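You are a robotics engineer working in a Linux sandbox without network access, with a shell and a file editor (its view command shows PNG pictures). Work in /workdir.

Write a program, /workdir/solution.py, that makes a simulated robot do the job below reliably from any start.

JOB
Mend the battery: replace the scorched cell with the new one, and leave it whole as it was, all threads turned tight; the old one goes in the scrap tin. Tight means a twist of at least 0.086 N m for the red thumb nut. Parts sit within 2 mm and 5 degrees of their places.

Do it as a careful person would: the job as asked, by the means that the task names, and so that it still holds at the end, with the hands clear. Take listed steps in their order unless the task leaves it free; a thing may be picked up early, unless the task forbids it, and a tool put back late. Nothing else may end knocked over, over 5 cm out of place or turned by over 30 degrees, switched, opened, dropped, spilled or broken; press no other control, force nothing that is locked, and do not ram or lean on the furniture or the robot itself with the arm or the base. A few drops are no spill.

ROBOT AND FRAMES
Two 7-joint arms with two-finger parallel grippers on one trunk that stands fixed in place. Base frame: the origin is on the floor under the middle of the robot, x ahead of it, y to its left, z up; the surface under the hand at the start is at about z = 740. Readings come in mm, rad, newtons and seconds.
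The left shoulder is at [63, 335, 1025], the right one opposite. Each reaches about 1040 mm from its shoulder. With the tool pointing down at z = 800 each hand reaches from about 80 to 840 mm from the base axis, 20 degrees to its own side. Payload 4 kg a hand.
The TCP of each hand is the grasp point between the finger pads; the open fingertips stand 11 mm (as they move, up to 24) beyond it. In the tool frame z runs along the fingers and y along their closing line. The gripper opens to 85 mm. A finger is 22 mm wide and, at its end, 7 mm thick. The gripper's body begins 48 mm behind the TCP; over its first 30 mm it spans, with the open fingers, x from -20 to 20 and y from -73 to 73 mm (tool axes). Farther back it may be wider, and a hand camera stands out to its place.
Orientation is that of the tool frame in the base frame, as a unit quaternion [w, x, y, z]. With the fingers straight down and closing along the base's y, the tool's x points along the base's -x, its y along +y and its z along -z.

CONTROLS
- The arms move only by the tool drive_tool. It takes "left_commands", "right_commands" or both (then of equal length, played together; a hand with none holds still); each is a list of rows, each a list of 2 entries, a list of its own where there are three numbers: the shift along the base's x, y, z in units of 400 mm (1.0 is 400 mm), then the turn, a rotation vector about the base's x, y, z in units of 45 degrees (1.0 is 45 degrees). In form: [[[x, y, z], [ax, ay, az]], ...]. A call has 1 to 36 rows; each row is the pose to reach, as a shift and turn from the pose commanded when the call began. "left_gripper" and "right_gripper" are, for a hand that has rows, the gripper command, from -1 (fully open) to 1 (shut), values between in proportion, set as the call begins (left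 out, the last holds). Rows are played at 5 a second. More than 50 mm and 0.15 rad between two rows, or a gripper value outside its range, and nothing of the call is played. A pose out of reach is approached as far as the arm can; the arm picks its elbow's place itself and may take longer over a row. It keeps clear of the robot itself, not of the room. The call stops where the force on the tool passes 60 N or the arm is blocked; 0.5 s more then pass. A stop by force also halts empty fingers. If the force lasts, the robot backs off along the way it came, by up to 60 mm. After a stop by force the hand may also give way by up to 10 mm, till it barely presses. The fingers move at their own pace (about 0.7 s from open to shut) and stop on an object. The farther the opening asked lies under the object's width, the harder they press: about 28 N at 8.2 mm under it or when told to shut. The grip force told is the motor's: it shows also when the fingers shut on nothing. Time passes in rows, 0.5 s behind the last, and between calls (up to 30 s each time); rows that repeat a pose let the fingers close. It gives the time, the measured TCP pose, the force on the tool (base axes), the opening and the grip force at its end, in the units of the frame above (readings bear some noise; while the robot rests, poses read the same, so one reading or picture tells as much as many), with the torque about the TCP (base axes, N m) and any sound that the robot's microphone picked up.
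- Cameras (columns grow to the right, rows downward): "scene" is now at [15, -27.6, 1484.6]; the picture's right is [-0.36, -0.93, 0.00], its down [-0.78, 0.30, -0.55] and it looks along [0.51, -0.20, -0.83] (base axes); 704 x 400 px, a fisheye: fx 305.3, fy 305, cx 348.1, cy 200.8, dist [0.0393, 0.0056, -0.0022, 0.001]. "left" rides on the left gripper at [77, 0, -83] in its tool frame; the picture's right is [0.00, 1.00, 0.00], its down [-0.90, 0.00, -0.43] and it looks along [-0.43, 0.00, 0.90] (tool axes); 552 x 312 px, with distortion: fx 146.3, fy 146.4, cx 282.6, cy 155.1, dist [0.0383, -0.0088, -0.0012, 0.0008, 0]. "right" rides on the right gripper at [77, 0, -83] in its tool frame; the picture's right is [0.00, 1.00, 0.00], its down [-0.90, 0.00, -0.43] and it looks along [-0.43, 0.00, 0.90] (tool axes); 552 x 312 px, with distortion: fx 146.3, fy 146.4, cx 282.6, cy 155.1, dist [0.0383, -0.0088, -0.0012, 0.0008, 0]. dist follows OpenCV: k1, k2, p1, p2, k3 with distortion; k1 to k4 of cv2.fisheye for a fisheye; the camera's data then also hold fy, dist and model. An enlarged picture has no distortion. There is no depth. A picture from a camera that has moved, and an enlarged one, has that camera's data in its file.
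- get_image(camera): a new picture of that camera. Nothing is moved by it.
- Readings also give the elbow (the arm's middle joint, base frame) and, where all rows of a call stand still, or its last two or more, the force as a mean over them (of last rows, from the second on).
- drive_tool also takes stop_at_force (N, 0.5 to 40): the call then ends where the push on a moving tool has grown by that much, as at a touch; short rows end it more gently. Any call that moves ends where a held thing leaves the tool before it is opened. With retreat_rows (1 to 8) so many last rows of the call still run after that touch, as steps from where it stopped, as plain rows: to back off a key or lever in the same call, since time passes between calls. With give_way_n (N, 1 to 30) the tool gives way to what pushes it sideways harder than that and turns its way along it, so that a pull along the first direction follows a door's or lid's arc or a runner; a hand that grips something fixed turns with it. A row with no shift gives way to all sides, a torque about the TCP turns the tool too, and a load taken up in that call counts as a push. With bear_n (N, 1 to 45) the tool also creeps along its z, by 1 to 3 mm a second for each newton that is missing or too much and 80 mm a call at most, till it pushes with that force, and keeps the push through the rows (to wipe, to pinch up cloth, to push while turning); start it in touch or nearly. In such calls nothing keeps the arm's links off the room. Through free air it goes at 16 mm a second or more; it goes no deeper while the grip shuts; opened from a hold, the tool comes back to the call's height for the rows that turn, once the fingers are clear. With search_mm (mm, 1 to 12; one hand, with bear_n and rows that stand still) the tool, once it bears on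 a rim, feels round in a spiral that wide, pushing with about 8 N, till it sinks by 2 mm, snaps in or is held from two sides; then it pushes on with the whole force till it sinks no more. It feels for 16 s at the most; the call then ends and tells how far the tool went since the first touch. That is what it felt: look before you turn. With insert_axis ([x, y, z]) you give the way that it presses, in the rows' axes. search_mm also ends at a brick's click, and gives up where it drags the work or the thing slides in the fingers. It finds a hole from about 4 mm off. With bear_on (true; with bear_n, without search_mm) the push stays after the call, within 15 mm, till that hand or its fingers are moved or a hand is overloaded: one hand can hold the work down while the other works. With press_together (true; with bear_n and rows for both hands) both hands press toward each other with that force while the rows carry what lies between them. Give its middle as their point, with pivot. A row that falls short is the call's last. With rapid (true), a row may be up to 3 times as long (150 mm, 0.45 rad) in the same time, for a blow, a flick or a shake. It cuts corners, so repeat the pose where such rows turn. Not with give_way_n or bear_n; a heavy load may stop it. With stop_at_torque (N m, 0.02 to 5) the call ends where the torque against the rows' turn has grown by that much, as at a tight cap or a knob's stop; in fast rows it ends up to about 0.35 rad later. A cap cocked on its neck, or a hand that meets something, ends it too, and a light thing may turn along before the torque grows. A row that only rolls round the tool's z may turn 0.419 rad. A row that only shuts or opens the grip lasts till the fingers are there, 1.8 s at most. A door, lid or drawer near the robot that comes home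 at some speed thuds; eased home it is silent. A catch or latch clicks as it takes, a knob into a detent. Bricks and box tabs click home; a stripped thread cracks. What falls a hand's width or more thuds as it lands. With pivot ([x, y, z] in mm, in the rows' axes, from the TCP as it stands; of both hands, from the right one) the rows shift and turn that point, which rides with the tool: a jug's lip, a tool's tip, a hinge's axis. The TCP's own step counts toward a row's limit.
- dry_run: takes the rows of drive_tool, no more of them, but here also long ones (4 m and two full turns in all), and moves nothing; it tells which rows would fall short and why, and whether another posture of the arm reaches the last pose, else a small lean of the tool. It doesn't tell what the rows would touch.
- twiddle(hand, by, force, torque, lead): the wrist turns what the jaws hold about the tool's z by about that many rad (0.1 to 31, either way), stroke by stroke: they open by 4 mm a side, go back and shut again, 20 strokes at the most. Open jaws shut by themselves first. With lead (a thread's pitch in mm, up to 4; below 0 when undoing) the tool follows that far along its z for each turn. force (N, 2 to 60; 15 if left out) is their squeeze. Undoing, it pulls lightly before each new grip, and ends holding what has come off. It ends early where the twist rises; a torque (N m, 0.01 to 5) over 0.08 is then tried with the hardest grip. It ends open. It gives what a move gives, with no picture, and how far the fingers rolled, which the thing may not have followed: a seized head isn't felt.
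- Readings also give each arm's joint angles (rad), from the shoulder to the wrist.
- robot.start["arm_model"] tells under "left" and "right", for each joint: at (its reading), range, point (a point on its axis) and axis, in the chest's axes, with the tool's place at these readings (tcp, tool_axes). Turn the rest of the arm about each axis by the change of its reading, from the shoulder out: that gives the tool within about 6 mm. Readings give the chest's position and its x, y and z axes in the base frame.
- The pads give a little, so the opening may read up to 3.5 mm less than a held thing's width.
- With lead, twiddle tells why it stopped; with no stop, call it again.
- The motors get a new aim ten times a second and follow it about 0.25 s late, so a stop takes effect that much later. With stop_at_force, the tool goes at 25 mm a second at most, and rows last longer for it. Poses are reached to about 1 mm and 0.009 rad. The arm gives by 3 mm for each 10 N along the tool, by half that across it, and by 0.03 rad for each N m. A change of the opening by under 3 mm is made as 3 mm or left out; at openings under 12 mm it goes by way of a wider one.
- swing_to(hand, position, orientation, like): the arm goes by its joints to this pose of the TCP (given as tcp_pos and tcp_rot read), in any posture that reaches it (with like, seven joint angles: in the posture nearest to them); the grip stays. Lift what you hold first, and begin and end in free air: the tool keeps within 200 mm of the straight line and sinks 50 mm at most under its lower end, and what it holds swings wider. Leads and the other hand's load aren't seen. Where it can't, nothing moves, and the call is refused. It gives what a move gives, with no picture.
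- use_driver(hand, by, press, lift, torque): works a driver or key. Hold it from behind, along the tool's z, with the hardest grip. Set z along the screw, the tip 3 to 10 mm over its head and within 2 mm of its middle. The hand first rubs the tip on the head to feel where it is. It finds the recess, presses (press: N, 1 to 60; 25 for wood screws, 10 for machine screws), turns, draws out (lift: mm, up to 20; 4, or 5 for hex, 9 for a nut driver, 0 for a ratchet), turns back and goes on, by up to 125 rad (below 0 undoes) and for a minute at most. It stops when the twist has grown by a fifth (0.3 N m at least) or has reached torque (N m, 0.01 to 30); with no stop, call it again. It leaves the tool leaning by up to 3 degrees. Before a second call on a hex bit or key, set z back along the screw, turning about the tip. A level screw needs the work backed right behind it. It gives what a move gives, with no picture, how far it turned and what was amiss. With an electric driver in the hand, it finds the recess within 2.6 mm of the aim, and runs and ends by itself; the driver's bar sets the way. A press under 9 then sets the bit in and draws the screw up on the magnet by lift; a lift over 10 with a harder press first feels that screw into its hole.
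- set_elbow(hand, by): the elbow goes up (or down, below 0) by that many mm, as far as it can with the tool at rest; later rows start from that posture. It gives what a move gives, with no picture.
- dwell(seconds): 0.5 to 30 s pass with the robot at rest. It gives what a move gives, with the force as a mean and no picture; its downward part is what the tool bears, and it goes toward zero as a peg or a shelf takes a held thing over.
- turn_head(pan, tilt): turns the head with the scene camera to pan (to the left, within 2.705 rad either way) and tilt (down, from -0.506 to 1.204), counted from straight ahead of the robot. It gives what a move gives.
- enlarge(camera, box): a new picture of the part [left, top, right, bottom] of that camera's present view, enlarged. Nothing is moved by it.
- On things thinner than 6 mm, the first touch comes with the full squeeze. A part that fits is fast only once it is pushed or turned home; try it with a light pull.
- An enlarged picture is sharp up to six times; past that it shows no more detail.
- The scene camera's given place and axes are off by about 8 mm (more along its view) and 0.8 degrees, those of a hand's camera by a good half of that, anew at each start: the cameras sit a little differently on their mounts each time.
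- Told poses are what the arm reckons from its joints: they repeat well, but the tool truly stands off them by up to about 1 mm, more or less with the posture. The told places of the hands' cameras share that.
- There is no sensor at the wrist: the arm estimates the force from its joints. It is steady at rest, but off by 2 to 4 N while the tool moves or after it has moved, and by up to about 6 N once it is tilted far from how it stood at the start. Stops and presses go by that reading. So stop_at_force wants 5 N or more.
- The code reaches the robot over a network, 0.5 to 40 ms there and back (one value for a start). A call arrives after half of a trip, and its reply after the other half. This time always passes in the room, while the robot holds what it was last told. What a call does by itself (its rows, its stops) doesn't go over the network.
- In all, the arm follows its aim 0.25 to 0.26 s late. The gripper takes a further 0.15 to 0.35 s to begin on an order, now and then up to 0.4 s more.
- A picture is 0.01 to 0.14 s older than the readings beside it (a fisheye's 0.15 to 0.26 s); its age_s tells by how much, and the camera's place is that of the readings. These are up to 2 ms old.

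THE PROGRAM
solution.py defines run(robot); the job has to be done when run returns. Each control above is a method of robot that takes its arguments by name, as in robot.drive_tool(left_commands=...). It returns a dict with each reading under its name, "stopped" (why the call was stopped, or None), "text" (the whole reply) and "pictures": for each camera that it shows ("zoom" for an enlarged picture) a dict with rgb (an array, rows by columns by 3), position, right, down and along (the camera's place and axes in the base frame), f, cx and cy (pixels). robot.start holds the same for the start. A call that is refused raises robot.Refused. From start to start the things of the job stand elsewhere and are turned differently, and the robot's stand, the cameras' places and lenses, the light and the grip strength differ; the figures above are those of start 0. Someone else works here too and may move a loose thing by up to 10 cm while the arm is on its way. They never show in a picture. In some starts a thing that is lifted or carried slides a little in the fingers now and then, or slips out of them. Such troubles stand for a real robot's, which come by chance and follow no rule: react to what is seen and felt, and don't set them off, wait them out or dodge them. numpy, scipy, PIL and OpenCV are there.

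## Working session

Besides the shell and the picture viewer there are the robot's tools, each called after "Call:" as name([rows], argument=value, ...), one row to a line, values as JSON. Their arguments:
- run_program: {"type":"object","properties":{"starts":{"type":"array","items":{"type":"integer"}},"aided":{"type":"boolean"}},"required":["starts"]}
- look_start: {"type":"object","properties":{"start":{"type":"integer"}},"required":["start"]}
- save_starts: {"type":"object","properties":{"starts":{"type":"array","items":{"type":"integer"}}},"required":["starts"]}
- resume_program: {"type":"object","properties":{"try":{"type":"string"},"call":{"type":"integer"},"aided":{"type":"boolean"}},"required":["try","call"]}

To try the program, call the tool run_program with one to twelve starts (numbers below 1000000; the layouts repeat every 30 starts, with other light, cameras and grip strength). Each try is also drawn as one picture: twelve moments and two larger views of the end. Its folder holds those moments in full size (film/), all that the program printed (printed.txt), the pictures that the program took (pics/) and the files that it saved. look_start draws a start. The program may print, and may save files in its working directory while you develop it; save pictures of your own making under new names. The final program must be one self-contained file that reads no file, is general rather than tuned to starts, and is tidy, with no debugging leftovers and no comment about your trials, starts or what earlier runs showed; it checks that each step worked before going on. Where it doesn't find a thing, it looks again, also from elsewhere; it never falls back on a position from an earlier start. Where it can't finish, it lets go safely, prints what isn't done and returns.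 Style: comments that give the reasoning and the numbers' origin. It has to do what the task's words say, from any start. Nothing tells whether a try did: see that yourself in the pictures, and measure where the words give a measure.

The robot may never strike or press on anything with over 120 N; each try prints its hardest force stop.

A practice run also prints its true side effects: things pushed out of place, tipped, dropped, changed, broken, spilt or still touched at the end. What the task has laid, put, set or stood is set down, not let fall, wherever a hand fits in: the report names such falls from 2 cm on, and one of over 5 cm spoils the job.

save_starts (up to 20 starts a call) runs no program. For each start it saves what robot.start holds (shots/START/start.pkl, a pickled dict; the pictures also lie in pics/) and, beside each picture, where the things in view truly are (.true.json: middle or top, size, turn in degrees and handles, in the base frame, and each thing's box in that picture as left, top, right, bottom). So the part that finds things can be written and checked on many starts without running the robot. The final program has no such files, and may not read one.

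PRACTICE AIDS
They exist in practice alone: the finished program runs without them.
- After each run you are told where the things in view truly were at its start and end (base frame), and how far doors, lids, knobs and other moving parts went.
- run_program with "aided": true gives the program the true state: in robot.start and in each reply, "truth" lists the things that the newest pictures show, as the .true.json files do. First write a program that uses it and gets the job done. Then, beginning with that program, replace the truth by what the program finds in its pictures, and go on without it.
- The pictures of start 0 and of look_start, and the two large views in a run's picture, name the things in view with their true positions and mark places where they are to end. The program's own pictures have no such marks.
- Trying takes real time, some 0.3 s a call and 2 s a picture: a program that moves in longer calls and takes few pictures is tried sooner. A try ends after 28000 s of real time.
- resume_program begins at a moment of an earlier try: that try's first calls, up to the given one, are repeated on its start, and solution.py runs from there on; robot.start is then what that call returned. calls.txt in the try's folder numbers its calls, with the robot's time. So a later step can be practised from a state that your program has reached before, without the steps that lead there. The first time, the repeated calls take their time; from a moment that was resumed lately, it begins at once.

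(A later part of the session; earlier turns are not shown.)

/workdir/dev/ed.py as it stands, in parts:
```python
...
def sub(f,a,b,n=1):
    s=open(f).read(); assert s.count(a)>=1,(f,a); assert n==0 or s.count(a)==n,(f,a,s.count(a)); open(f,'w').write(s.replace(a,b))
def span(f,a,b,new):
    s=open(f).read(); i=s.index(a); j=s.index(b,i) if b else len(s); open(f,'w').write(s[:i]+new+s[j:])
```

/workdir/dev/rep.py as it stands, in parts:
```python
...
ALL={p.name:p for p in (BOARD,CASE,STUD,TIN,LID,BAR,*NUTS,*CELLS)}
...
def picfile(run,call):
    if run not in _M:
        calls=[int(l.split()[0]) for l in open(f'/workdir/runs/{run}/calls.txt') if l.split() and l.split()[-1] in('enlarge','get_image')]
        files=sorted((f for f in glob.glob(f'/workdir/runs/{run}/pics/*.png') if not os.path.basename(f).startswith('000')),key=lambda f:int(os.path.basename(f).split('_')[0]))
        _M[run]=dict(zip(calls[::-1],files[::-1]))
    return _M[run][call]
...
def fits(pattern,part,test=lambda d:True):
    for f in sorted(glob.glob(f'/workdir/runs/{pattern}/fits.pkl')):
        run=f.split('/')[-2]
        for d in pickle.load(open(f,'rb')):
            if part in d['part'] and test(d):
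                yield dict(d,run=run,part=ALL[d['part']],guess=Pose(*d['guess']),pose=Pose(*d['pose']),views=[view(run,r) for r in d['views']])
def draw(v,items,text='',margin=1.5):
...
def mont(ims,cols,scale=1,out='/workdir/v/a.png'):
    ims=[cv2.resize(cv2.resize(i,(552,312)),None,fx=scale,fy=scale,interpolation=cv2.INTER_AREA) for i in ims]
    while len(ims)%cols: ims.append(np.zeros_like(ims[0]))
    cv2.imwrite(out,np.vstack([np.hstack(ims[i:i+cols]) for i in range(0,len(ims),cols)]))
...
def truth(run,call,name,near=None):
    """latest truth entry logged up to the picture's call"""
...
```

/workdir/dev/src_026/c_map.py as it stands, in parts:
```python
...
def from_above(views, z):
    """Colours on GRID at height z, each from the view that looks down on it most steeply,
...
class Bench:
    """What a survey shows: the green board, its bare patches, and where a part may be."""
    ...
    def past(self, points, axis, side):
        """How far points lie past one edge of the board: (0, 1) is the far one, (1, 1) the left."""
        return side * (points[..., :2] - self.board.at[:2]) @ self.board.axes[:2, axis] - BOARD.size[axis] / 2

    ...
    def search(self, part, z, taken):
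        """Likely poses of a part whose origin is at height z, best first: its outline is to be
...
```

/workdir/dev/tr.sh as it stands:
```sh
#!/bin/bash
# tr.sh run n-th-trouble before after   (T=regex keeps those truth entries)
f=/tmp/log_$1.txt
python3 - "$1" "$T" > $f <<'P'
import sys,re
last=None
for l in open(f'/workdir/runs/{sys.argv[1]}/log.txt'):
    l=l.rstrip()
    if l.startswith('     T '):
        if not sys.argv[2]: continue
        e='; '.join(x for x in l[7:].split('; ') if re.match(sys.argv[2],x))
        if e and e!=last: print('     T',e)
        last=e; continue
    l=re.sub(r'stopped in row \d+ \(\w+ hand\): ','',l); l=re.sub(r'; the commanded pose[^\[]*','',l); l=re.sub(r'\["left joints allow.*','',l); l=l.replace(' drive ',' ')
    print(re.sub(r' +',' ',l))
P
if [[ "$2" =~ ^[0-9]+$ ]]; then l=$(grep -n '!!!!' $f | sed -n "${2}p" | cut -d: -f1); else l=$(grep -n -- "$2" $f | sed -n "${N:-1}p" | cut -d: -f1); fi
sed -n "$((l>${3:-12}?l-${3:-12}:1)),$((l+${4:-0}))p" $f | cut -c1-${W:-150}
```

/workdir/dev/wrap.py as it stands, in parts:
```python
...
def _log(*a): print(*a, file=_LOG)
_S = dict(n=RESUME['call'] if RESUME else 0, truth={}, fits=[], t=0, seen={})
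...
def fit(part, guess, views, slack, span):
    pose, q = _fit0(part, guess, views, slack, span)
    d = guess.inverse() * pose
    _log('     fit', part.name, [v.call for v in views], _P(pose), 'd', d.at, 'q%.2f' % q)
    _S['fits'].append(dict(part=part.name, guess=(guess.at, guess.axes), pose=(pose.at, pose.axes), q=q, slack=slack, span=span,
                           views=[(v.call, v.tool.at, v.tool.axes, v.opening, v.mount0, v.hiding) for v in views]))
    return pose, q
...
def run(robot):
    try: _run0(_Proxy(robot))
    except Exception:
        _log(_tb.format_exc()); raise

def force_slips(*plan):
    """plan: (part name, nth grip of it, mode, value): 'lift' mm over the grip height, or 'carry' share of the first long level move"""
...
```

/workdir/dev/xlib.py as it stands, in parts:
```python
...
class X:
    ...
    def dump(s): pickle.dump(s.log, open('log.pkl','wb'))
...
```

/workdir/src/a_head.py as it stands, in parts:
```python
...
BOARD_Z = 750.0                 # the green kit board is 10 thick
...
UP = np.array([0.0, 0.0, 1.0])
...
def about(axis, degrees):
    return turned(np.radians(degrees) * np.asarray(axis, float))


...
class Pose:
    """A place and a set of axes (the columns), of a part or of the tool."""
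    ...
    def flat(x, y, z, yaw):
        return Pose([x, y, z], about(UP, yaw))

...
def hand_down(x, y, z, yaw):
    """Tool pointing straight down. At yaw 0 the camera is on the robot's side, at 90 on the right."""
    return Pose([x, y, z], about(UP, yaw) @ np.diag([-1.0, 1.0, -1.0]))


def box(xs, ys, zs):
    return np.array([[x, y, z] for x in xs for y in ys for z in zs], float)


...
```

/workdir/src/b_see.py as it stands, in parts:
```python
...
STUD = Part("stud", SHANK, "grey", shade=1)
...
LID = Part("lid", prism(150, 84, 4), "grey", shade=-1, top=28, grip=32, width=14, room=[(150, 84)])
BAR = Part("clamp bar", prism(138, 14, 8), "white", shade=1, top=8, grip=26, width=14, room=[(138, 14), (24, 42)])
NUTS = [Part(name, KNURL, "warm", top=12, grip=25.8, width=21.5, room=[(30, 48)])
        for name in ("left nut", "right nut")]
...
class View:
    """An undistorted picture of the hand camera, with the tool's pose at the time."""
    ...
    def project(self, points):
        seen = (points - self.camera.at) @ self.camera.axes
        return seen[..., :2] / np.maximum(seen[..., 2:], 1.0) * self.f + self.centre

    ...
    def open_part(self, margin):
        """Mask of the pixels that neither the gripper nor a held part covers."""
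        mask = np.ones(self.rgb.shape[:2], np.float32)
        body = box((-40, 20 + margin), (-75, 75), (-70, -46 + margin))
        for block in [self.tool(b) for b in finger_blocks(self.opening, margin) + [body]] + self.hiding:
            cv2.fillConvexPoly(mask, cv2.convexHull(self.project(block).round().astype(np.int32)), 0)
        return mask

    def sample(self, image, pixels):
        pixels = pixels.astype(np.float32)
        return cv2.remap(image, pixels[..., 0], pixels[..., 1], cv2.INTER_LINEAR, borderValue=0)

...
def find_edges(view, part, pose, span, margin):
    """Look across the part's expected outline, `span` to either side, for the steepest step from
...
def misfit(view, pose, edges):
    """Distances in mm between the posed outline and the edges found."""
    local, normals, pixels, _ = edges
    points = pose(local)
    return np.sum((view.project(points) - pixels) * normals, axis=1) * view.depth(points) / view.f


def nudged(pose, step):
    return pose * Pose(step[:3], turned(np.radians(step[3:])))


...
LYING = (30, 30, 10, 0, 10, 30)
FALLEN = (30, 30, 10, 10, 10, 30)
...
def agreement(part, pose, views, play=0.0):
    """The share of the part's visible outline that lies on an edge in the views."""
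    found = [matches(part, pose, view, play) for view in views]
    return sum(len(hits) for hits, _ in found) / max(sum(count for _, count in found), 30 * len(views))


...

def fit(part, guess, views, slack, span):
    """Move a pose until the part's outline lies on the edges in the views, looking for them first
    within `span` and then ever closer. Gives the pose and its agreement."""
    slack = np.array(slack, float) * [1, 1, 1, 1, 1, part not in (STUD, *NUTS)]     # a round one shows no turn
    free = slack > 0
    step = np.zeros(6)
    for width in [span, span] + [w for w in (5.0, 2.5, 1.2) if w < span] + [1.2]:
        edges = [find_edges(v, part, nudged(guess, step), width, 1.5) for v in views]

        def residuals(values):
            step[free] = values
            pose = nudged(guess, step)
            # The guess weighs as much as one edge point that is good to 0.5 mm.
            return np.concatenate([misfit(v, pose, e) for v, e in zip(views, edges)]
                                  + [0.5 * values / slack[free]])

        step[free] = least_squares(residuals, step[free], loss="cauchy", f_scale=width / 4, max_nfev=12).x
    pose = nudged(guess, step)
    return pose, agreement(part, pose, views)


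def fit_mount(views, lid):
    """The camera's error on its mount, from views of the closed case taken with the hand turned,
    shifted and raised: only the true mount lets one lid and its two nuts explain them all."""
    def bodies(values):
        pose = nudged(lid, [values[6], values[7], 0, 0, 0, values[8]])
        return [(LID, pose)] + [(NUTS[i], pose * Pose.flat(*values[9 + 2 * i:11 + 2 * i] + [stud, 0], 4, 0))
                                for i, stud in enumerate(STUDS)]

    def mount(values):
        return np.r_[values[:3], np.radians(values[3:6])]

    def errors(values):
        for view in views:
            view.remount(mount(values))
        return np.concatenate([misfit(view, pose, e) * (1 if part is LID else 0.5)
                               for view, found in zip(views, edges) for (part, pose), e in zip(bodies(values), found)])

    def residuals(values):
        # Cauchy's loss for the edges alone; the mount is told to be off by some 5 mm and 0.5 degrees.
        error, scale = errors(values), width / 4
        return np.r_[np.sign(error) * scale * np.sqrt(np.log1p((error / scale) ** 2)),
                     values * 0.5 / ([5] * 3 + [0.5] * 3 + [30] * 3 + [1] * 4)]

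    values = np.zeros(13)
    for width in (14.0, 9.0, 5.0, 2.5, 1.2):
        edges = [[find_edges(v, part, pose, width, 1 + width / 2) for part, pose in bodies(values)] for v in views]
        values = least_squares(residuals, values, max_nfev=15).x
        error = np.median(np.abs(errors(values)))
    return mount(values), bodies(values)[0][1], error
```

```bash
cd /workdir; T='lid' W=170 dev/tr.sh 030_start64 1 22 2; grep -n '====' runs/030_start64/log.txt; python3 dev/slides.py 030_start6{2,4,5} 030_start7{1,7,8} 030_start8{2,3,5,6,7,8} 2>&1 | tail -40
```

```text
 408 664s r 399.0 -561.7 801.0 y84.7 t0.6 w22.7 F [ 0.2 -1.4 0.1] j7 -53 ey -449
 409 665s r 399.0 -561.6 855.8 y84.7 t0.8 w22.7 F [-0.4 -1.6 -0.7] j7 -54 ey -426
==== 9 put on the lid attempt 0 call 409 t 665.3
 > find lid
 410 667s r 323.9 -392.1 855.9 y84.2 t0.3 w85.3 F [ 1.8 -1.4 -1. ] j7 -77 ey -345
 fit lid [411] 324.4 -393.0 750.0 y-95.2 t0.0 d [ 0.8 -0.4 0. ] q0.74
 < find 324.4 -393.0 750.0 y-95.2 t0.0
 > pick lid 324.4 -393.0 750.0 y-95.2 t0.0
 412 668s r 325.0 -393.0 856.0 y84.6 t0.4 w27.7 F [ 0.7 -0.7 -0.9] j7 -76 ey -347
 413 672s r 324.4 -392.6 792.2 y85.1 t0.2 w27.7 F [ 0.4 -1.3 1. ] j7 -72 ey -364 g9.0
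 414 673s r 324.7 -393.8 781.5 y84.9 t0.4 w27.7 F [ 0.4 -0.6 0.3] j7 -72 ey -367 g9.0
 fit lid [415] 324.3 -392.9 750.0 y-95.0 t0.0 d [-0.1 -0.1 0. ] q0.86
     T lid 324 -393 764 y-95 t0
 416 675s r 324.7 -393.8 781.5 y84.9 t0.5 w14.0 F [ 0.4 -0.1 0.2] j7 -72 ey -367
     T lid 324 -393 788 y-95 t0
 417 678s r 324.2 -393.5 805.6 y85.1 t0.5 w14.0 F [ 1.1 -0.9 -2.3] j7 -73 ey -356
     T lid 324 -393 821 y-95 t2
 418 679s r 323.9 -393.8 856.2 y84.9 t0.4 w14.0 F [ 0.2 -1.4 -2.5] j7 -77 ey -346
 PROBE lid 0.86 True [-0.1 -0.1 0. ]
 > find case
     T lid 331 -397 764 y-97 t0
 419 679s r 322.7 -401.1 856.4 y85.1 t0.4 w0.0 F [ 0.9 0. -0.2] j7 -75 ey -349 STOP the held thing left the tool
!!!! TROUBLE 419 find it slipped out of the fingers
 > note_fall
 > survey
2:==== 0 find the battery attempt 0 call 1 t 0
38:==== 1 find the tin and the new cell attempt 0 call 20 t 25.3
63:==== 2 take off the left nut attempt 0 call 30 t 38.1
279:==== 3 take off the right nut attempt 0 call 130 t 215.9
583:==== 4 take off the lid attempt 0 call 274 t 443.4
633:==== 5 take off the clamp bar attempt 0 call 294 t 474.3
683:==== 6 put the scorched cell in the tin attempt 0 call 314 t 504.1
770:==== 7 fit the new cell attempt 0 call 349 t 571.3
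862:==== 8 put on the clamp bar attempt 0 call 389 t 635.1
914:==== 9 put on the lid attempt 0 call 409 t 665.3
998:==== 9 put on the lid attempt 1 call 442 t 711.6
1052:==== 10 screw on the left nut attempt 0 call 463 t 739.4
1229:==== 11 screw on the right nut attempt 0 call 542 t 969.3
1514:==== 12 take the hands clear attempt 0 call 675 t 1306.0
  call 533 t980 [11 screw on the right nut a] case moved [ 388. -445.  783.] y-64 -> [ 389. -445.  772.] y-65 t0
  call 533 t980 [11 screw on the right nut a] lid moved [ 388. -443.  809.] y-64 -> [ 389. -444.  797.] y-64 t0
030_start86
  call 422 t720 [10 screw on the left nut at] nut in hand [ 0.3  0.1 17.9  0. ] -> [ 0.1 -0.1 17.8  7. ] z831
  call 422 t720 [10 screw on the left nut at] case moved [ 393. -328.  772.] y-83 -> [ 394. -325.  781.] y-83 t7
  call 422 t720 [10 screw on the left nut at] lid moved [ 393. -329.  797.] y-83 -> [ 393. -329.  806.] y-83 t7
  call 424 t722 [10 screw on the left nut at] nut in hand [ 0.1 -0.1 17.8  7. ] -> [-0.  -0.7 18.   0. ] z817
  call 424 t722 [10 screw on the left nut at] case moved [ 394. -325.  781.] y-83 -> [ 393. -328.  772.] y-82 t0
  call 424 t722 [10 screw on the left nut at] lid moved [ 393. -329.  806.] y-83 -> [ 393. -329.  798.] y-82 t0
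  call 501 t948 [11 screw on the right nut a] case moved [ 393. -326.  772.] y-81 -> [ 394. -327.  785.] y-82 t2
  call 501 t948 [11 screw on the right nut a] lid moved [ 393. -327.  797.] y-82 -> [ 394. -327.  811.] y-82 t2
  call 503 t950 [11 screw on the right nut a] case moved [ 394. -327.  785.] y-82 -> [ 393. -328.  773.] y-81 t1
  call 503 t950 [11 screw on the right nut a] lid moved [ 394. -327.  811.] y-82 -> [ 393. -328.  798.] y-82 t1
030_start87
  call 435 t729 [10 screw on the left nut at] nut in hand [-0.9 -0.5 19.   0. ] -> [-1.2 -0.2 19.2  6. ] z831
  call 435 t729 [10 screw on the left nut at] case moved [ 442. -455.  772.] y-105 -> [ 444. -452.  780.] y-106 t6
  call 435 t729 [10 screw on the left nut at] lid moved [ 442. -455.  797.] y-106 -> [ 442. -454.  806.] y-106 t6
  call 437 t732 [10 screw on the left nut at] nut in hand [-1.2 -0.2 19.2  6. ] -> [-0.7 -0.5 19.   1. ] z818
  call 437 t732 [10 screw on the left nut at] case moved [ 444. -452.  780.] y-106 -> [ 442. -454.  772.] y-105 t0
  call 437 t732 [10 screw on the left nut at] lid moved [ 442. -454.  806.] y-106 -> [ 442. -455.  798.] y-106 t0
  call 514 t962 [11 screw on the right nut a] nut in hand [ 0.  -1.  17.4  0. ] -> [-0.  -0.5 17.8  8. ] z831
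  call 514 t962 [11 screw on the right nut a] case moved [ 442. -451.  772.] y-105 -> [ 440. -453.  782.] y-107 t8
  call 514 t962 [11 screw on the right nut a] lid moved [ 442. -451.  797.] y-105 -> [ 443. -451.  807.] y-107 t8
  call 516 t965 [11 screw on the right nut a] nut in hand [-0.  -0.5 17.8  8. ] -> [ 0.5 -0.2 17.3  0. ] z816
  call 516 t965 [11 screw on the right nut a] case moved [ 440. -453.  782.] y-107 -> [ 442. -451.  772.] y-105 t0
  call 516 t965 [11 screw on the right nut a] lid moved [ 443. -451.  807.] y-107 -> [ 442. -451.  798.] y-106 t0
030_start88
  call 45 t59 [2 take off the left nut att] nut in hand [ 0.5  0.9 19.8  0. ] -> [-1.8 -0.1 19.1  0. ] z813
  call 75 t118 [2 take off the left nut att] nut in hand [ 1.1  1.4 20.1  0. ] -> [-1.3 -0.8 19.3  0. ] z815
  call 406 t675 [10 screw on the left nut at] nut in hand [ 1.2  0.7 17.4  0. ] -> [ 1.3  1.2 17.4  8. ] z830
  call 406 t675 [10 screw on the left nut at] case moved [ 411. -534.  772.] y-95 -> [ 412. -531.  782.] y-96 t8
  call 406 t675 [10 screw on the left nut at] lid moved [ 411. -534.  797.] y-95 -> [ 409. -533.  807.] y-96 t8
  call 408 t677 [10 screw on the left nut at] nut in hand [ 1.3  1.2 17.4  8. ] -> [ 1.1  0.1 17.9  1. ] z817
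  call 408 t677 [10 screw on the left nut at] case moved [ 412. -531.  782.] y-96 -> [ 412. -533.  773.] y-96 t1
  call 408 t677 [10 screw on the left nut at] lid moved [ 409. -533.  807.] y-96 -> [ 411. -533.  799.] y-96 t1
  call 484 t905 [11 screw on the right nut a] bar moved [ 411. -534.  779.] y-95 -> [ 408. -525.  779.] y-94 t0
  call 492 t918 [11 screw on the right nut a] case moved [ 409. -524.  772.] y-94 -> [ 410. -524.  786.] y-95 t1
  call 492 t918 [11 screw on the right nut a] lid moved [ 409. -524.  797.] y-94 -> [ 410. -524.  811.] y-95 t1
  call 494 t921 [11 screw on the right nut a] case moved [ 410. -524.  786.] y-95 -> [ 409. -525.  772.] y-95 t1
  call 494 t921 [11 screw on the right nut a] lid moved [ 410. -524.  811.] y-95 -> [ 409. -525.  798.] y-95 t1
```

```bash
cd /workdir; cat > /tmp/a.py <<'EOF'
exec(open('/workdir/dev/rep.py').read())
from multiprocessing import Pool
c0=colours
def colours(rgb):
    c=c0(rgb); c['dark']=c['grey']&~c['white']; return c
def one(run):
    out=[]
    for d in fits(run,'lid'):
        LID.colour='grey'; p0,q0=fit(LID,d['guess'],d['views'],d['slack'],d['span'])
        LID.colour='dark'; p1,q1=fit(LID,d['guess'],d['views'],d['slack'],d['span'])
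        v=d['views'][0]; px=v.project(p0(box(np.linspace(-70,70,9),(-36,36),(4,))))[None]
        free=v.sample(v.open_part(2),px)[0]>.99; t=v.sample(v.rgb,px)[0].sum(1)[free]
        out.append((run,v.call,q0,q1,np.linalg.norm(p0.at-p1.at),np.percentile(t,80) if len(t) else 0))
    return out
runs=[f.split('/')[-2] for f in sorted(glob.glob('/workdir/runs/0[23]*/fits.pkl')) if f.split('/')[-2][:3] in('022','026','029','030')]
with Pool(os.cpu_count()) as P: R=sum(P.map(one,runs),[])
q=np.array([r[2:] for r in R]); print(len(R),os.cpu_count()); g=q[:,0]>0.55
print('mean',q[g,:2].mean(0),'bright',np.percentile(q[g,3],[50,90,99,100]))
for r in R:
    if abs(r[2]-r[3])>0.12 and max(r[2:4])>0.5: print(r[0],r[1],np.array(r[2:]))
EOF
time python3 /tmp/a.py
```

```text
573 2
mean [0.89 0.86] bright [228.25 317.4  382.93 441.32]
022_start1 9 [  0.76   0.49   0.18 339.43]
022_start1 23 [  0.88   0.54   0.12 327.13]
022_start1 123 [  0.91   0.59   0.17 317.1 ]
022_start1 206 [  0.98   0.75   0.07 418.57]
022_start1 223 [  0.93   0.63   0.11 309.19]
022_start1 474 [  0.91   0.68   0.03 324.69]
022_start1 486 [  1.     0.79   0.01 339.29]
022_start12 206 [  0.91   0.71   0.03 355.24]
022_start12 585 [  0.83   0.68   0.2  296.83]
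022_start12 748 [  0.85   0.36   0.23 336.96]
022_start14 23 [  0.78   0.51   1.11 347.54]
022_start14 123 [  0.83   0.56   1.05 321.83]
022_start14 225 [  0.92   0.67   0.08 325.79]
022_start9 206 [  0.97   0.72   0.24 375.32]
022_start9 223 [  0.93   0.81   0.06 299.63]
026_start12 218 [  0.95   0.82   0.04 336.83]
026_start16 409 [  0.88   0.72   0.04 291.95]
026_start17 364 [  0.77   0.54   0.1  323.28]
026_start20 474 [  0.95   0.73   0.04 355.28]
026_start33 9 [  0.75   0.5    0.1  318.63]
026_start33 34 [  0.92   0.66   0.07 320.35]
026_start33 217 [  0.98   0.83   0.05 426.08]
026_start33 234 [  0.99   0.6    0.07 340.34]
026_start43 488 [  1.     0.86   0.07 287.71]
026_start53 219 [  1.     0.67   0.33 366.58]
029_start4 337 [  0.88   0.75   0.07 190.31]
029_start6 568 [  0.94   0.77   0.14 246.77]
030_start62 218 [  0.98   0.69   0.13 367.09]
030_start64 9 [  0.76   0.43   0.29 367.08]
030_start64 36 [  0.86   0.61   0.15 328.74]
030_start64 136 [  0.76   0.46   0.12 368.08]
030_start64 263 [  0.97   0.82   0.05 305.  ]
030_start64 280 [  0.73   0.38   1.29 363.22]
030_start64 411 [  0.74   0.33   0.04 357.61]
030_start64 415 [  0.86   0.63   0.06 324.42]
030_start64 425 [  0.74   0.29   0.12 355.08]
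030_start64 425 [  0.82   0.5    1.88 353.68]
030_start64 444 [  0.96   0.57   0.12 349.39]
030_start64 474 [  0.91   0.78   0.1  270.2 ]
030_start64 566 [  1.     0.85   0.   420.74]
030_start65 517 [  0.42   0.85   6.66 242.06]
030_start71 485 [  0.38   1.     6.76 236.32]
030_start83 220 [  1.     0.66   0.06 336.4 ]
030_start83 398 [  0.98   0.82   0.05 250.45]
030_start85 9 [  0.7    0.5    0.24 312.28]
030_start86 219 [  0.94   0.77   0.12 286.82]
030_start88 219 [  0.95   0.81   0.07 367.41]
real	0m22.586s
user	0m40.295s
sys	0m0.503s
```

```bash
cd /workdir; cp -r src dev/src_030; cat > /tmp/e.py <<'EOF'
exec(open('dev/ed.py').read())
span(B,'def fit(part, guess','def fit_mount','''def settle(part, guess, views, slack, span):
    """Move a pose until the part's outline lies on the edges in the views, looking for them first
    within `span` and then ever closer. Gives the pose and its agreement."""
    slack = np.array(slack, float) * [1, 1, 1, 1, 1, part not in (STUD, *NUTS)]     # a round one shows no turn
    free = slack > 0
    step = np.zeros(6)
    for width in [span, span] + [w for w in (5.0, 2.5, 1.2) if w < span] + [1.2]:
        edges = [find_edges(v, part, nudged(guess, step), width, 1.5) for v in views]

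        def residuals(values):
            step[free] = values
            pose = nudged(guess, step)
            # The guess weighs as much as one edge point that is good to 0.5 mm.
            return np.concatenate([misfit(v, pose, e) for v, e in zip(views, edges)]
                                  + [0.5 * values / slack[free]])

        step[free] = least_squares(residuals, step[free], loss="cauchy", f_scale=width / 4, max_nfev=12).x
    pose = nudged(guess, step)
    return pose, agreement(part, pose, views)


def best(fits):
    return max(fits, key=lambda found: found[1])


def fit(part, guess, views, slack, span):
    """A part's pose near a guess, and its agreement. A wide look may catch a stronger edge nearby,
    such as the label's, so a poor fit is tried again with a narrower one."""
    found = settle(part, guess, views, slack, span)
    return best([found, fit(part, guess, views, slack, span / 2)]) if found[1] < 0.7 and span > 2.5 else found


''')
EOF
cat dev/ed.py; python3 /tmp/e.py; grep -n "^def " src/b_see.py
cat > /tmp/a.py <<'EOF'
exec(open('/workdir/dev/rep.py').read())
from multiprocessing import Pool
def one(run):
    out=[]
    for d in fits(run,'',lambda d:d['q']<0.7):
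        p0,q0=settle(d['part'],d['guess'],d['views'],d['slack'],d['span'])
        p1,q1=fit(d['part'],d['guess'],d['views'],d['slack'],d['span'])
        nm={'left nut':'nut','right nut':'nut','clamp bar':'bar','scrap tin':'tin','new cell':'cell','scorched cell':'old'}.get(d['part'].name,d['part'].name)
        t=truth(run,d['views'][-1].call,nm,p1.at)
        e=[np.linalg.norm(p.at[:2]-t[:2]) if t is not None else -1 for p in (p0,p1)]
        out.append((run,d['views'][0].call,nm,q0,q1,np.linalg.norm(p0.at-p1.at),*e))
    return out
runs=[f.split('/')[-2] for f in sorted(glob.glob('/workdir/runs/0[23]*/fits.pkl')) if f.split('/')[-2][:3] in('022','026','030')]
with Pool(os.cpu_count()) as P: R=sum(P.map(one,runs),[])
print(len(R))
for r in R:
    if r[5]>0.9 and r[4]>0.25: print(*r[:3],np.array(r[3:]))
EOF
time python3 /tmp/a.py
```

```text
A,B,C,D,E,F,W='src/a_head.py','src/b_see.py','src/c_map.py','src/d_arm.py','src/e_job.py','src/f_steps.py','dev/wrap.py'
def sub(f,a,b,n=1):
    s=open(f).read(); assert s.count(a)>=1,(f,a); assert n==0 or s.count(a)==n,(f,a,s.count(a)); open(f,'w').write(s.replace(a,b))
def span(f,a,b,new):
    s=open(f).read(); i=s.index(a); j=s.index(b,i) if b else len(s); open(f,'w').write(s[:i]+new+s[j:])
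4:def colours(rgb):
100:def outline(view, points):
117:def find_edges(view, part, pose, span, margin):
145:def misfit(view, pose, edges):
152:def nudged(pose, step):
164:def matches(part, pose, view, play=0.0):
170:def agreement(part, pose, views, play=0.0):
176:def end_shows(part, pose, view):
181:def settle(part, guess, views, slack, span):
202:def best(fits):
206:def fit(part, guess, views, slack, span):
213:def fit_mount(views, lid):
498
022_start0 219 board [ 0.35  0.5   3.79 -1.   -1.  ]
022_start0 290 board [ 0.34  0.49  3.24 -1.   -1.  ]
022_start1 239 board [ 0.59  0.61  2.69 -1.   -1.  ]
022_start1 303 cell [0.47 0.59 7.25 7.28 0.85]
022_start1 462 board [ 0.69  0.71  2.1  -1.   -1.  ]
022_start12 119 board [ 0.54  0.58  9.63 -1.   -1.  ]
022_start12 239 board [ 0.56  0.59  9.94 -1.   -1.  ]
022_start12 292 tin [0.28 0.29 0.97 3.34 3.42]
022_start12 412 lid [ 0.4   0.43  8.02 54.67 46.66]
022_start12 414 lid [ 0.35  0.41 16.04 70.26 54.24]
022_start12 416 board [ 0.59  0.61 12.03 -1.   -1.  ]
022_start13 303 cell [0.67 0.8  8.5  1.95 2.66]
022_start23 9 lid [0.4  0.46 1.84 3.83 2.71]
022_start3 258 tin [0.46 0.48 1.18 0.64 0.59]
022_start32 218 board [ 0.69  0.71  2.13 -1.   -1.  ]
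026_start0 5 board [ 0.62  0.74  1.35 -1.   -1.  ]
026_start15 5 board [ 0.28  0.4   4.7  -1.   -1.  ]
026_start16 30 board [ 0.62  0.67  2.68 -1.   -1.  ]
026_start17 486 lid [ 0.1   0.27 13.65 51.09 62.18]
026_start17 546 nut [ 0.23  0.31  5.3  19.66 14.48]
026_start19 130 board [ 0.64  0.68  2.25 -1.   -1.  ]
026_start19 230 board [ 0.63  0.74  2.09 -1.   -1.  ]
026_start19 303 board [ 0.66  0.7   2.35 -1.   -1.  ]
026_start21 5 board [ 0.46  0.5   6.91 -1.   -1.  ]
026_start21 47 tin [  0.26   0.32   5.95 175.15 180.53]
026_start43 271 tin [0.34 0.41 2.39 1.48 1.3 ]
026_start53 5 board [ 0.22  0.44  8.15 -1.   -1.  ]
026_start53 263 board [ 0.68  0.69  2.06 -1.   -1.  ]
030_start64 349 tin [0.43 0.48 2.76 3.03 0.74]
030_start65 5 board [ 0.5   0.54  2.23 -1.   -1.  ]
030_start65 517 lid [0.42 0.92 6.64 5.39 1.43]
030_start71 485 lid [0.38 1.   6.76 5.7  1.18]
030_start77 291 tin [0.45 0.47 1.99 1.75 3.69]
030_start78 9 lid [0.42 0.44 2.49 1.57 1.07]
030_start78 291 tin [0.57 0.58 1.12 0.74 0.41]
030_start82 25 tin [0.44 0.44 3.06 2.72 0.91]
030_start86 295 tin [0.51 0.52 2.9  2.45 1.05]
030_start87 132 board [ 0.68  0.72  2.22 -1.   -1.  ]
030_start88 22 board [ 0.63  0.73  1.46 -1.   -1.  ]
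real	0m47.122s
user	1m19.916s
sys	0m0.765s
```

```bash
cd /workdir; python3 - <<'EOF'
import glob,re
import numpy as np
R=[]
for f in sorted(glob.glob('/workdir/runs/0[23]*/log.txt')):
    if f.split('/')[-2][:3] not in('029','030'): continue
    L=open(f).read().split('\n')
    for i,l in enumerate(L):
        if '> thread_holds' in l:
            a=[float(x.split()[1]) for x in L[i:i+14] if x.strip().startswith('agree')][:4]
            q=[float(x.split(' q')[-1]) for x in L[i:i+4] if x.strip().startswith('fit lid')][:1]
            if len(a)==4: R.append((f.split('/')[-2],q[0],a[0],max(a[1:])))
print(len(R))
for r in R:
    if r[1]<0.8 or max(r[2:])<0.85 or min(r[2:])>0.45: print(r)
EOF
cat > /tmp/a.py <<'EOF'
exec(open('/workdir/dev/rep.py').read())
d=next(fits('030_start85','board',lambda d:d['views'][0][0]==479))
b=Bench(d['views'])
for p in b.search(NUTS[1],750,{}): print(p.at, b.past(p.at,0,1))
import inspect
rgb,seen=from_above(b.views,758)
ims=[from_above([v],758)[0] for v in b.views]+[rgb]
cv2.imwrite('/workdir/v/a.png',cv2.resize(np.hstack([i[::-1,::-1,::-1] for i in ims]).astype(np.uint8),None,fx=1.4,fy=1.4))
EOF
python3 /tmp/a.py
```

```text
73
('029_start11', 0.95, 0.77, 0.1)
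('029_start2', 1.0, 0.97, 0.49)
('029_start4', 0.96, 0.94, 0.47)
('029_start8', 0.98, 0.36, 0.78)
('030_start62', 0.61, 0.64, 0.14)
('030_start62', 0.98, 0.34, 0.83)
('030_start62', 1.0, 0.17, 0.71)
('030_start64', 1.0, 0.03, 0.26)
('030_start65', 0.94, 0.17, 0.68)
('030_start65', 0.42, 0.19, 0.56)
('030_start78', 1.0, 0.18, 0.58)
('030_start82', 0.97, 0.47, 0.92)
('030_start86', 0.81, 0.95, 0.53)
('030_start86', 0.89, 0.24, 0.81)
('030_start88', 0.97, 0.79, 0.97)
[ 360. -386.  750.] -213.51555309734488
[ 668. -502.  750.] 93.24025293192514
[ 666. -632.  750.] 89.86531877840656
```

View /workdir/v/a.png

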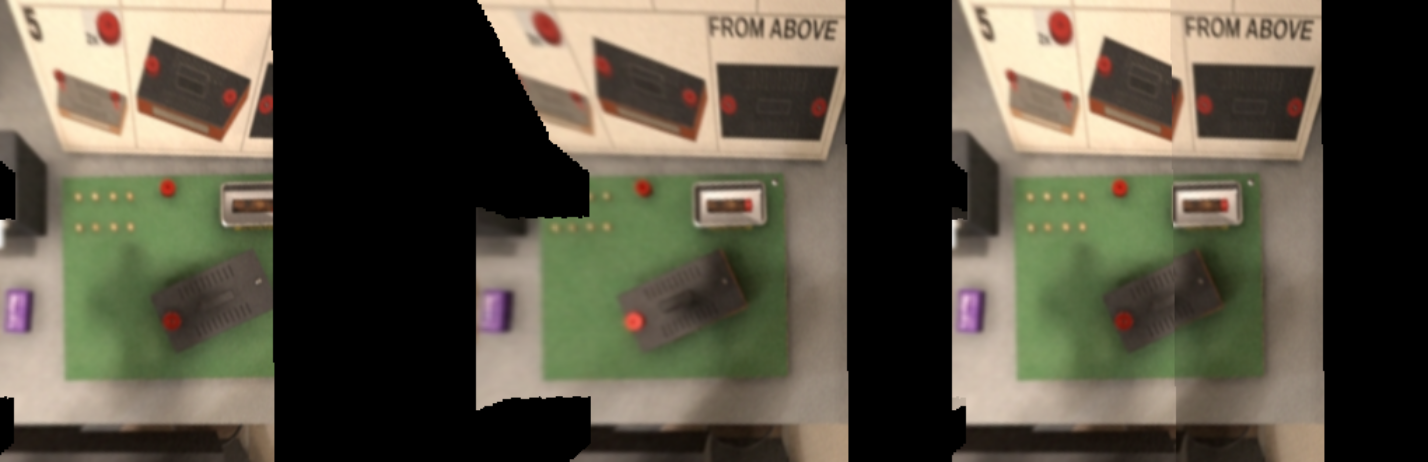

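```bash
cd /workdir; cat > /tmp/a.py <<'EOF'
exec(open('/workdir/dev/rep.py').read())
ims=[]
for run,c in (('029_start25',436),('029_start28',281),('029_start2',445)):
    d=[d for d in fits(run,'lid',lambda d:d['views'][0][0]==c and len(d['views'])==2)][0]
    print(run,truth(run,c+30,'lid'),truth(run,c+30,'case'))
    for v in d['views']: ims.append(draw(v,[(LID,d['pose'])],'%s %d q%.2f'%(run,v.call,d['q'])))
    ims.append(cv2.imread(picfile(run,{436:432,281:279,445:443}[c])))
mont(ims,3,0.95)
EOF
python3 /tmp/a.py
```

```text
Traceback (most recent call last):
  File "/tmp/a.py", line 4, in <module>
    d=[d for d in fits(run,'lid',lambda d:d['views'][0][0]==c and len(d['views'])==2)][0]
      ~~~~~~~~~~~~~~~~~~~~~~~~~~~~~~~~~~~~~~~~~~~~~~~~~~~~~~~~~~~~~~~~~~~~~~~~~~~~~~~~^^^
IndexError: list index out of range
```

View /workdir/v/a.png

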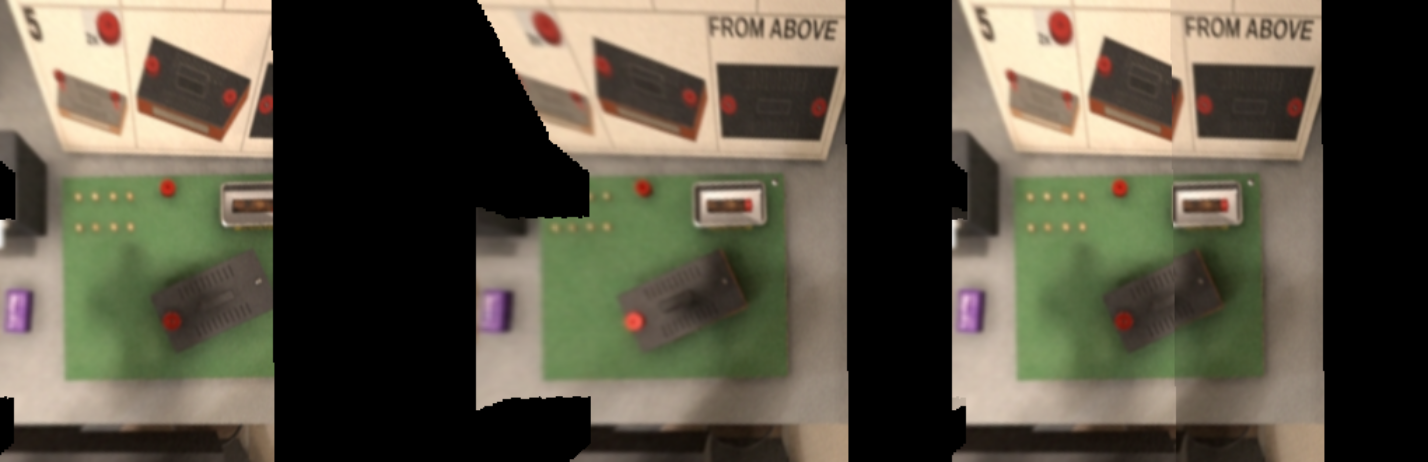

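```bash
cd /workdir; cat > /tmp/a.py <<'EOF'
exec(open('/workdir/dev/rep.py').read())
ims=[]
for run,cs in (('029_start25',(436,438,432)),('029_start28',(281,283,279)),('029_start2',(445,447,443))):
    print(run,truth(run,cs[0]+30,'lid'),truth(run,cs[0]+30,'case'))
    ims+=[cv2.imread(picfile(run,c)) for c in cs]
mont(ims,3,0.95)
EOF
python3 /tmp/a.py; python3 - <<'EOF'
exec(open('/workdir/dev/ed.py').read())
import os; os.chdir('/workdir')
sub(W,"""    except Exception:
        _log(_tb.format_exc()); raise
""","""    except Exception:
        _log(_tb.format_exc()); raise
    finally: _pk.dump(_S['fits'], open('fits.pkl', 'wb'))
""")
EOF
```

```text
029_start25 [ 268. -396.  763.  -55.    8.] [ 399. -439.  772.  -65.    0.]
029_start28 [ 484. -563.  793.  -86.   12.] [ 422. -546.  772.  -96.    0.]
029_start2 [ 337. -432.  783. -100.   29.] [ 416. -405.  772. -100.    0.]
```

View /workdir/v/a.png

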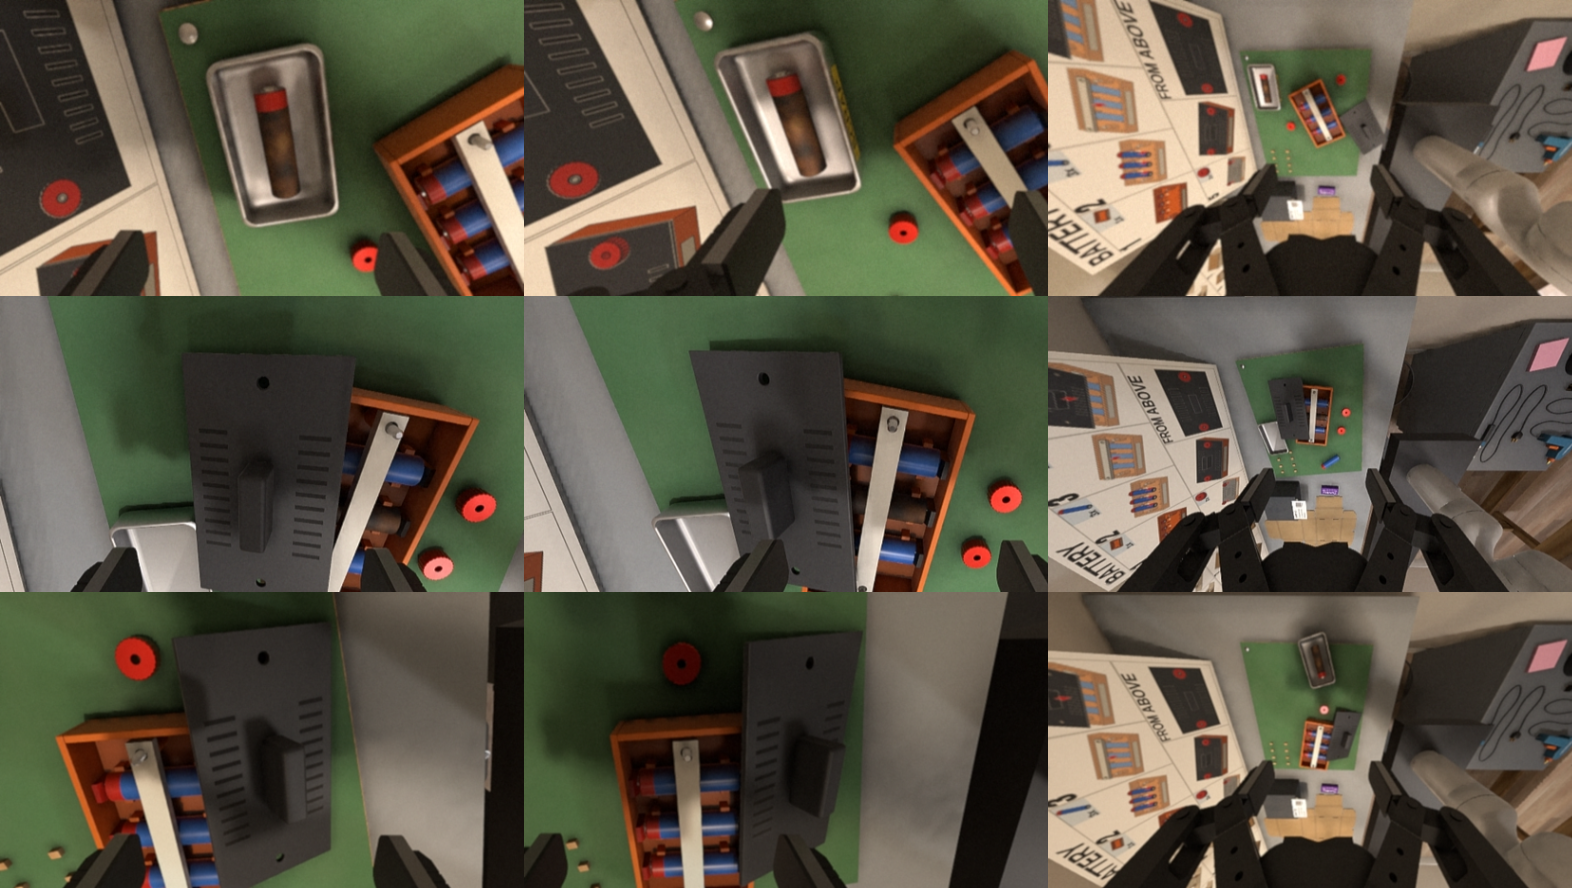

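```bash
cd /workdir; cat >> dev/rep.py <<'EOF'
def view_at(run,call):
    """a view rebuilt from the log alone"""
    f=picfile(run,call); p=json.load(open(f[:-3]+'json')); p['rgb']=cv2.imread(f)[:,:,::-1]
    cam=Pose(p['position'],np.array([p[k] for k in('right','down','along')]).T)
    st=pickle.load(open(sorted(glob.glob(f'/workdir/runs/{run}/state*.pkl'),key=os.path.getmtime)[-1],'rb'))
    if not np.any(st['mount']): st=pickle.load(open(f'/workdir/runs/{run}/state2.pkl','rb'))
    p0=json.load(open(f'/workdir/runs/{run}/pics/000_right.json')); w=85
    a=np.radians(25.6); 
    for l in open(f'/workdir/runs/{run}/log.txt'):
        m=re.match(r' *(\d+) \d+s r \w+ (\S+) (\S+) (\S+) y(\S+) .* w(\S+) F',l)
        if m and int(m.group(1))<call: x,y,z,yaw,w=map(float,m.groups()[1:])
    v=View(p,hand_down(x,y,z,yaw),w,np.array(st['mount'])); v.call=call; return v
def logged(pattern,test):
    for f in sorted(glob.glob(f'/workdir/runs/{pattern}/log.txt')):
        run=f.split('/')[-2]; prev=None
        for l in open(f):
            m=re.match(r' +fit (.*?) \[(.*?)\] (\S+) (\S+) (\S+) y(\S+) t(\S+) .* q(\S+)',l)
            if m:
                d=dict(run=run,part=ALL[m.group(1)],calls=eval('['+m.group(2)+']'),pose=Pose.flat(*map(float,m.groups()[2:6])),tilt=float(m.group(7)),q=float(m.group(8)),prev=prev)
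                prev=dict(d,prev=None)
                if test(d): yield d
SHORT={'left nut':'nut','right nut':'nut','clamp bar':'bar','scrap tin':'tin','new cell':'cell','scorched cell':'old','lid':'lid','case':'case'}
EOF
cat > /tmp/a.py <<'EOF'
exec(open('/workdir/dev/rep.py').read())
from multiprocessing import Pool
def fit_fallen(part,guess,views):
    ray=(guess.at-views[0].camera.at); ray=ray/ray[2]
    out=[]
    for z in (0,15,30,45):
        for lean in ((0,-25,25) if part is LID else (0,)):
            start=Pose(guess.at+ray*(BOARD_Z-part.foot+z-guess.at[2]),about(UP,guess.yaw)@about([1,0,0],lean))
            out.append(settle(part,start,views,LYING if part in CELLS else FALLEN,14))
    return best(out)
def one(d):
    vs=[view_at(d['run'],c) for c in d['calls']]; t=time.time()
    p,q=fit_fallen(d['part'],d['prev']['pose'],vs); t=time.time()-t
    T=truth(d['run'],d['calls'][1]+8,SHORT[d['part'].name],p.at)
    mid={LID:14,BAR:4}.get(d['part'],6 if d['part'] in NUTS else 0)
    c=p([0,0,mid]); c0=d['pose']([0,0,mid])
    return '%s %s %s old q%.2f e%.0f t%.0f| new q%.2f e%s t%.0f | true %s  %.1fs'%(d['run'][2:],d['calls'][0],SHORT[d['part'].name],d['q'],np.linalg.norm(c0-T[:3]),d['tilt'],q,(c-T[:3]).round(),p.tilt,T,t)
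L=list(logged('02[789]*',lambda d:len(d['calls'])==2 and d['part'] in (LID,)))
with Pool(2) as P:
    for r in P.map(one,L): print(r)
EOF
time python3 /tmp/a.py
```

```text
7_start24 322 lid old q0.91 e115 t0| new q0.91 e[ 36. -95. -55.] t0 | true [ 424. -388.  838. -118.    0.]  0.2s
7_start25 355 lid old q0.89 e117 t1| new q0.91 e[ 55. -88. -54.] t1 | true [ 411. -331.  837. -108.    1.]  0.3s
7_start29 368 lid old q0.93 e145 t1| new q0.94 e[  78. -109.  -55.] t1 | true [ 410. -469.  838. -102.    1.]  0.3s
8_start24 305 lid old q0.80 e167 t1| new q0.82 e[ 50. 150. -55.] t1 | true [ 382. -574.  838.  -76.    1.]  0.3s
8_start29 305 lid old q0.77 e153 t0| new q0.78 e[  35. -139.  -55.] t0 | true [ 381. -398.  838. -154.    0.]  0.2s
9_start2 414 lid old q0.87 e67 t6| new q0.87 e[ 64. -18.   9.] t6 | true [ 337. -432.  783. -100.   29.]  0.3s
9_start2 429 lid old q0.37 e39 t4| new q0.33 e[ 39.  -7. -14.] t11 | true [ 337. -432.  783. -100.   29.]  0.3s
9_start2 433 lid old q0.38 e39 t9| new q0.40 e[24. -5. -9.] t7 | true [ 337. -432.  783. -100.   29.]  0.3s
9_start2 437 lid old q0.38 e39 t9| new q0.38 e[38. -8. -1.] t9 | true [ 337. -432.  783. -100.   29.]  0.3s
9_start2 445 lid old q0.61 e33 t2| new q0.81 e[  7.  -2. -13.] t29 | true [ 337. -432.  783. -100.   29.]  0.3s
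9_start2 458 lid old q0.58 e35 t0| new q0.81 e[  6.  -2. -13.] t29 | true [ 337. -432.  783. -100.   29.]  0.3s
9_start2 471 lid old q0.56 e35 t2| new q0.57 e[ 10.  -2. -34.] t2 | true [ 337. -432.  783. -100.   29.]  0.3s
9_start25 410 lid old q0.24 e53 t11| new q0.26 e[51. -5. -0.] t10 | true [ 269. -396.  763.  -55.    8.]  0.3s
9_start25 414 lid old q0.26 e311 t13| new q0.26 e[ 293. -100.   24.] t21 | true [ 269. -396.  763.  -55.    8.]  0.4s
9_start25 418 lid old q0.26 e311 t14| new q0.26 e[296. -99.  31.] t23 | true [ 269. -396.  763.  -55.    8.]  0.4s
9_start25 422 lid old q0.20 e311 t14| new q0.23 e[ 302. -102.   23.] t14 | true [ 269. -396.  763.  -55.    8.]  0.3s
9_start25 436 lid old q0.36 e277 t28| new q0.36 e[271. -79.   9.] t4 | true [ 269. -396.  763.  -55.    8.]  0.3s
9_start25 440 lid old q0.46 e276 t34| new q0.46 e[264. -79. -14.] t34 | true [ 268. -396.  763.  -55.    8.]  0.3s
9_start25 454 lid old q0.46 e275 t35| new q0.51 e[258. -79.  41.] t53 | true [ 268. -396.  763.  -55.    8.]  0.3s
9_start25 470 lid old q0.45 e274 t36| new q0.55 e[ 272. -140.   16.] t15 | true [ 268. -396.  763.  -55.    8.]  0.3s
9_start25 485 lid old q0.46 e272 t36| new q0.52 e[ 268. -142.   23.] t24 | true [ 268. -396.  763.  -55.    8.]  0.3s
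9_start28 273 lid old q0.18 e41 t12| new q0.28 e[-29.  18. -54.] t33 | true [ 481. -563.  794.  -85.   13.]  0.3s
9_start28 281 lid old q0.65 e43 t36| new q0.87 e[ -5.  -1. -13.] t14 | true [ 482. -563.  794.  -86.   12.]  0.3s
9_start28 295 lid old q0.64 e45 t39| new q0.84 e[ -6.  -1. -13.] t13 | true [ 484. -563.  793.  -86.   12.]  0.2s
9_start28 308 lid old q0.65 e44 t38| new q0.86 e[ -5.  -0. -13.] t13 | true [ 486. -564.  793.  -85.   12.]  0.3s
9_start28 324 lid old q0.63 e45 t39| new q0.85 e[ -6.  -1. -13.] t13 | true [ 489. -564.  793.  -84.   11.]  0.3s
9_start4 331 lid old q0.77 e201 t0| new q0.77 e[  77. -177.  -56.] t0 | true [ 325. -392.  839.  -93.    0.]  0.2s
9_start5 303 lid old q0.91 e139 t21| new q0.91 e[-112.   52.  -62.] t21 | true [ 553. -488.  834.  -93.    1.]  0.2s
9_start6 290 lid old q0.86 e63 t20| new q0.87 e[ -1.  -6. -63.] t20 | true [ 457. -449.  839.  -90.   20.]  0.3s
real	0m6.057s
user	0m10.193s
sys	0m0.198s
```

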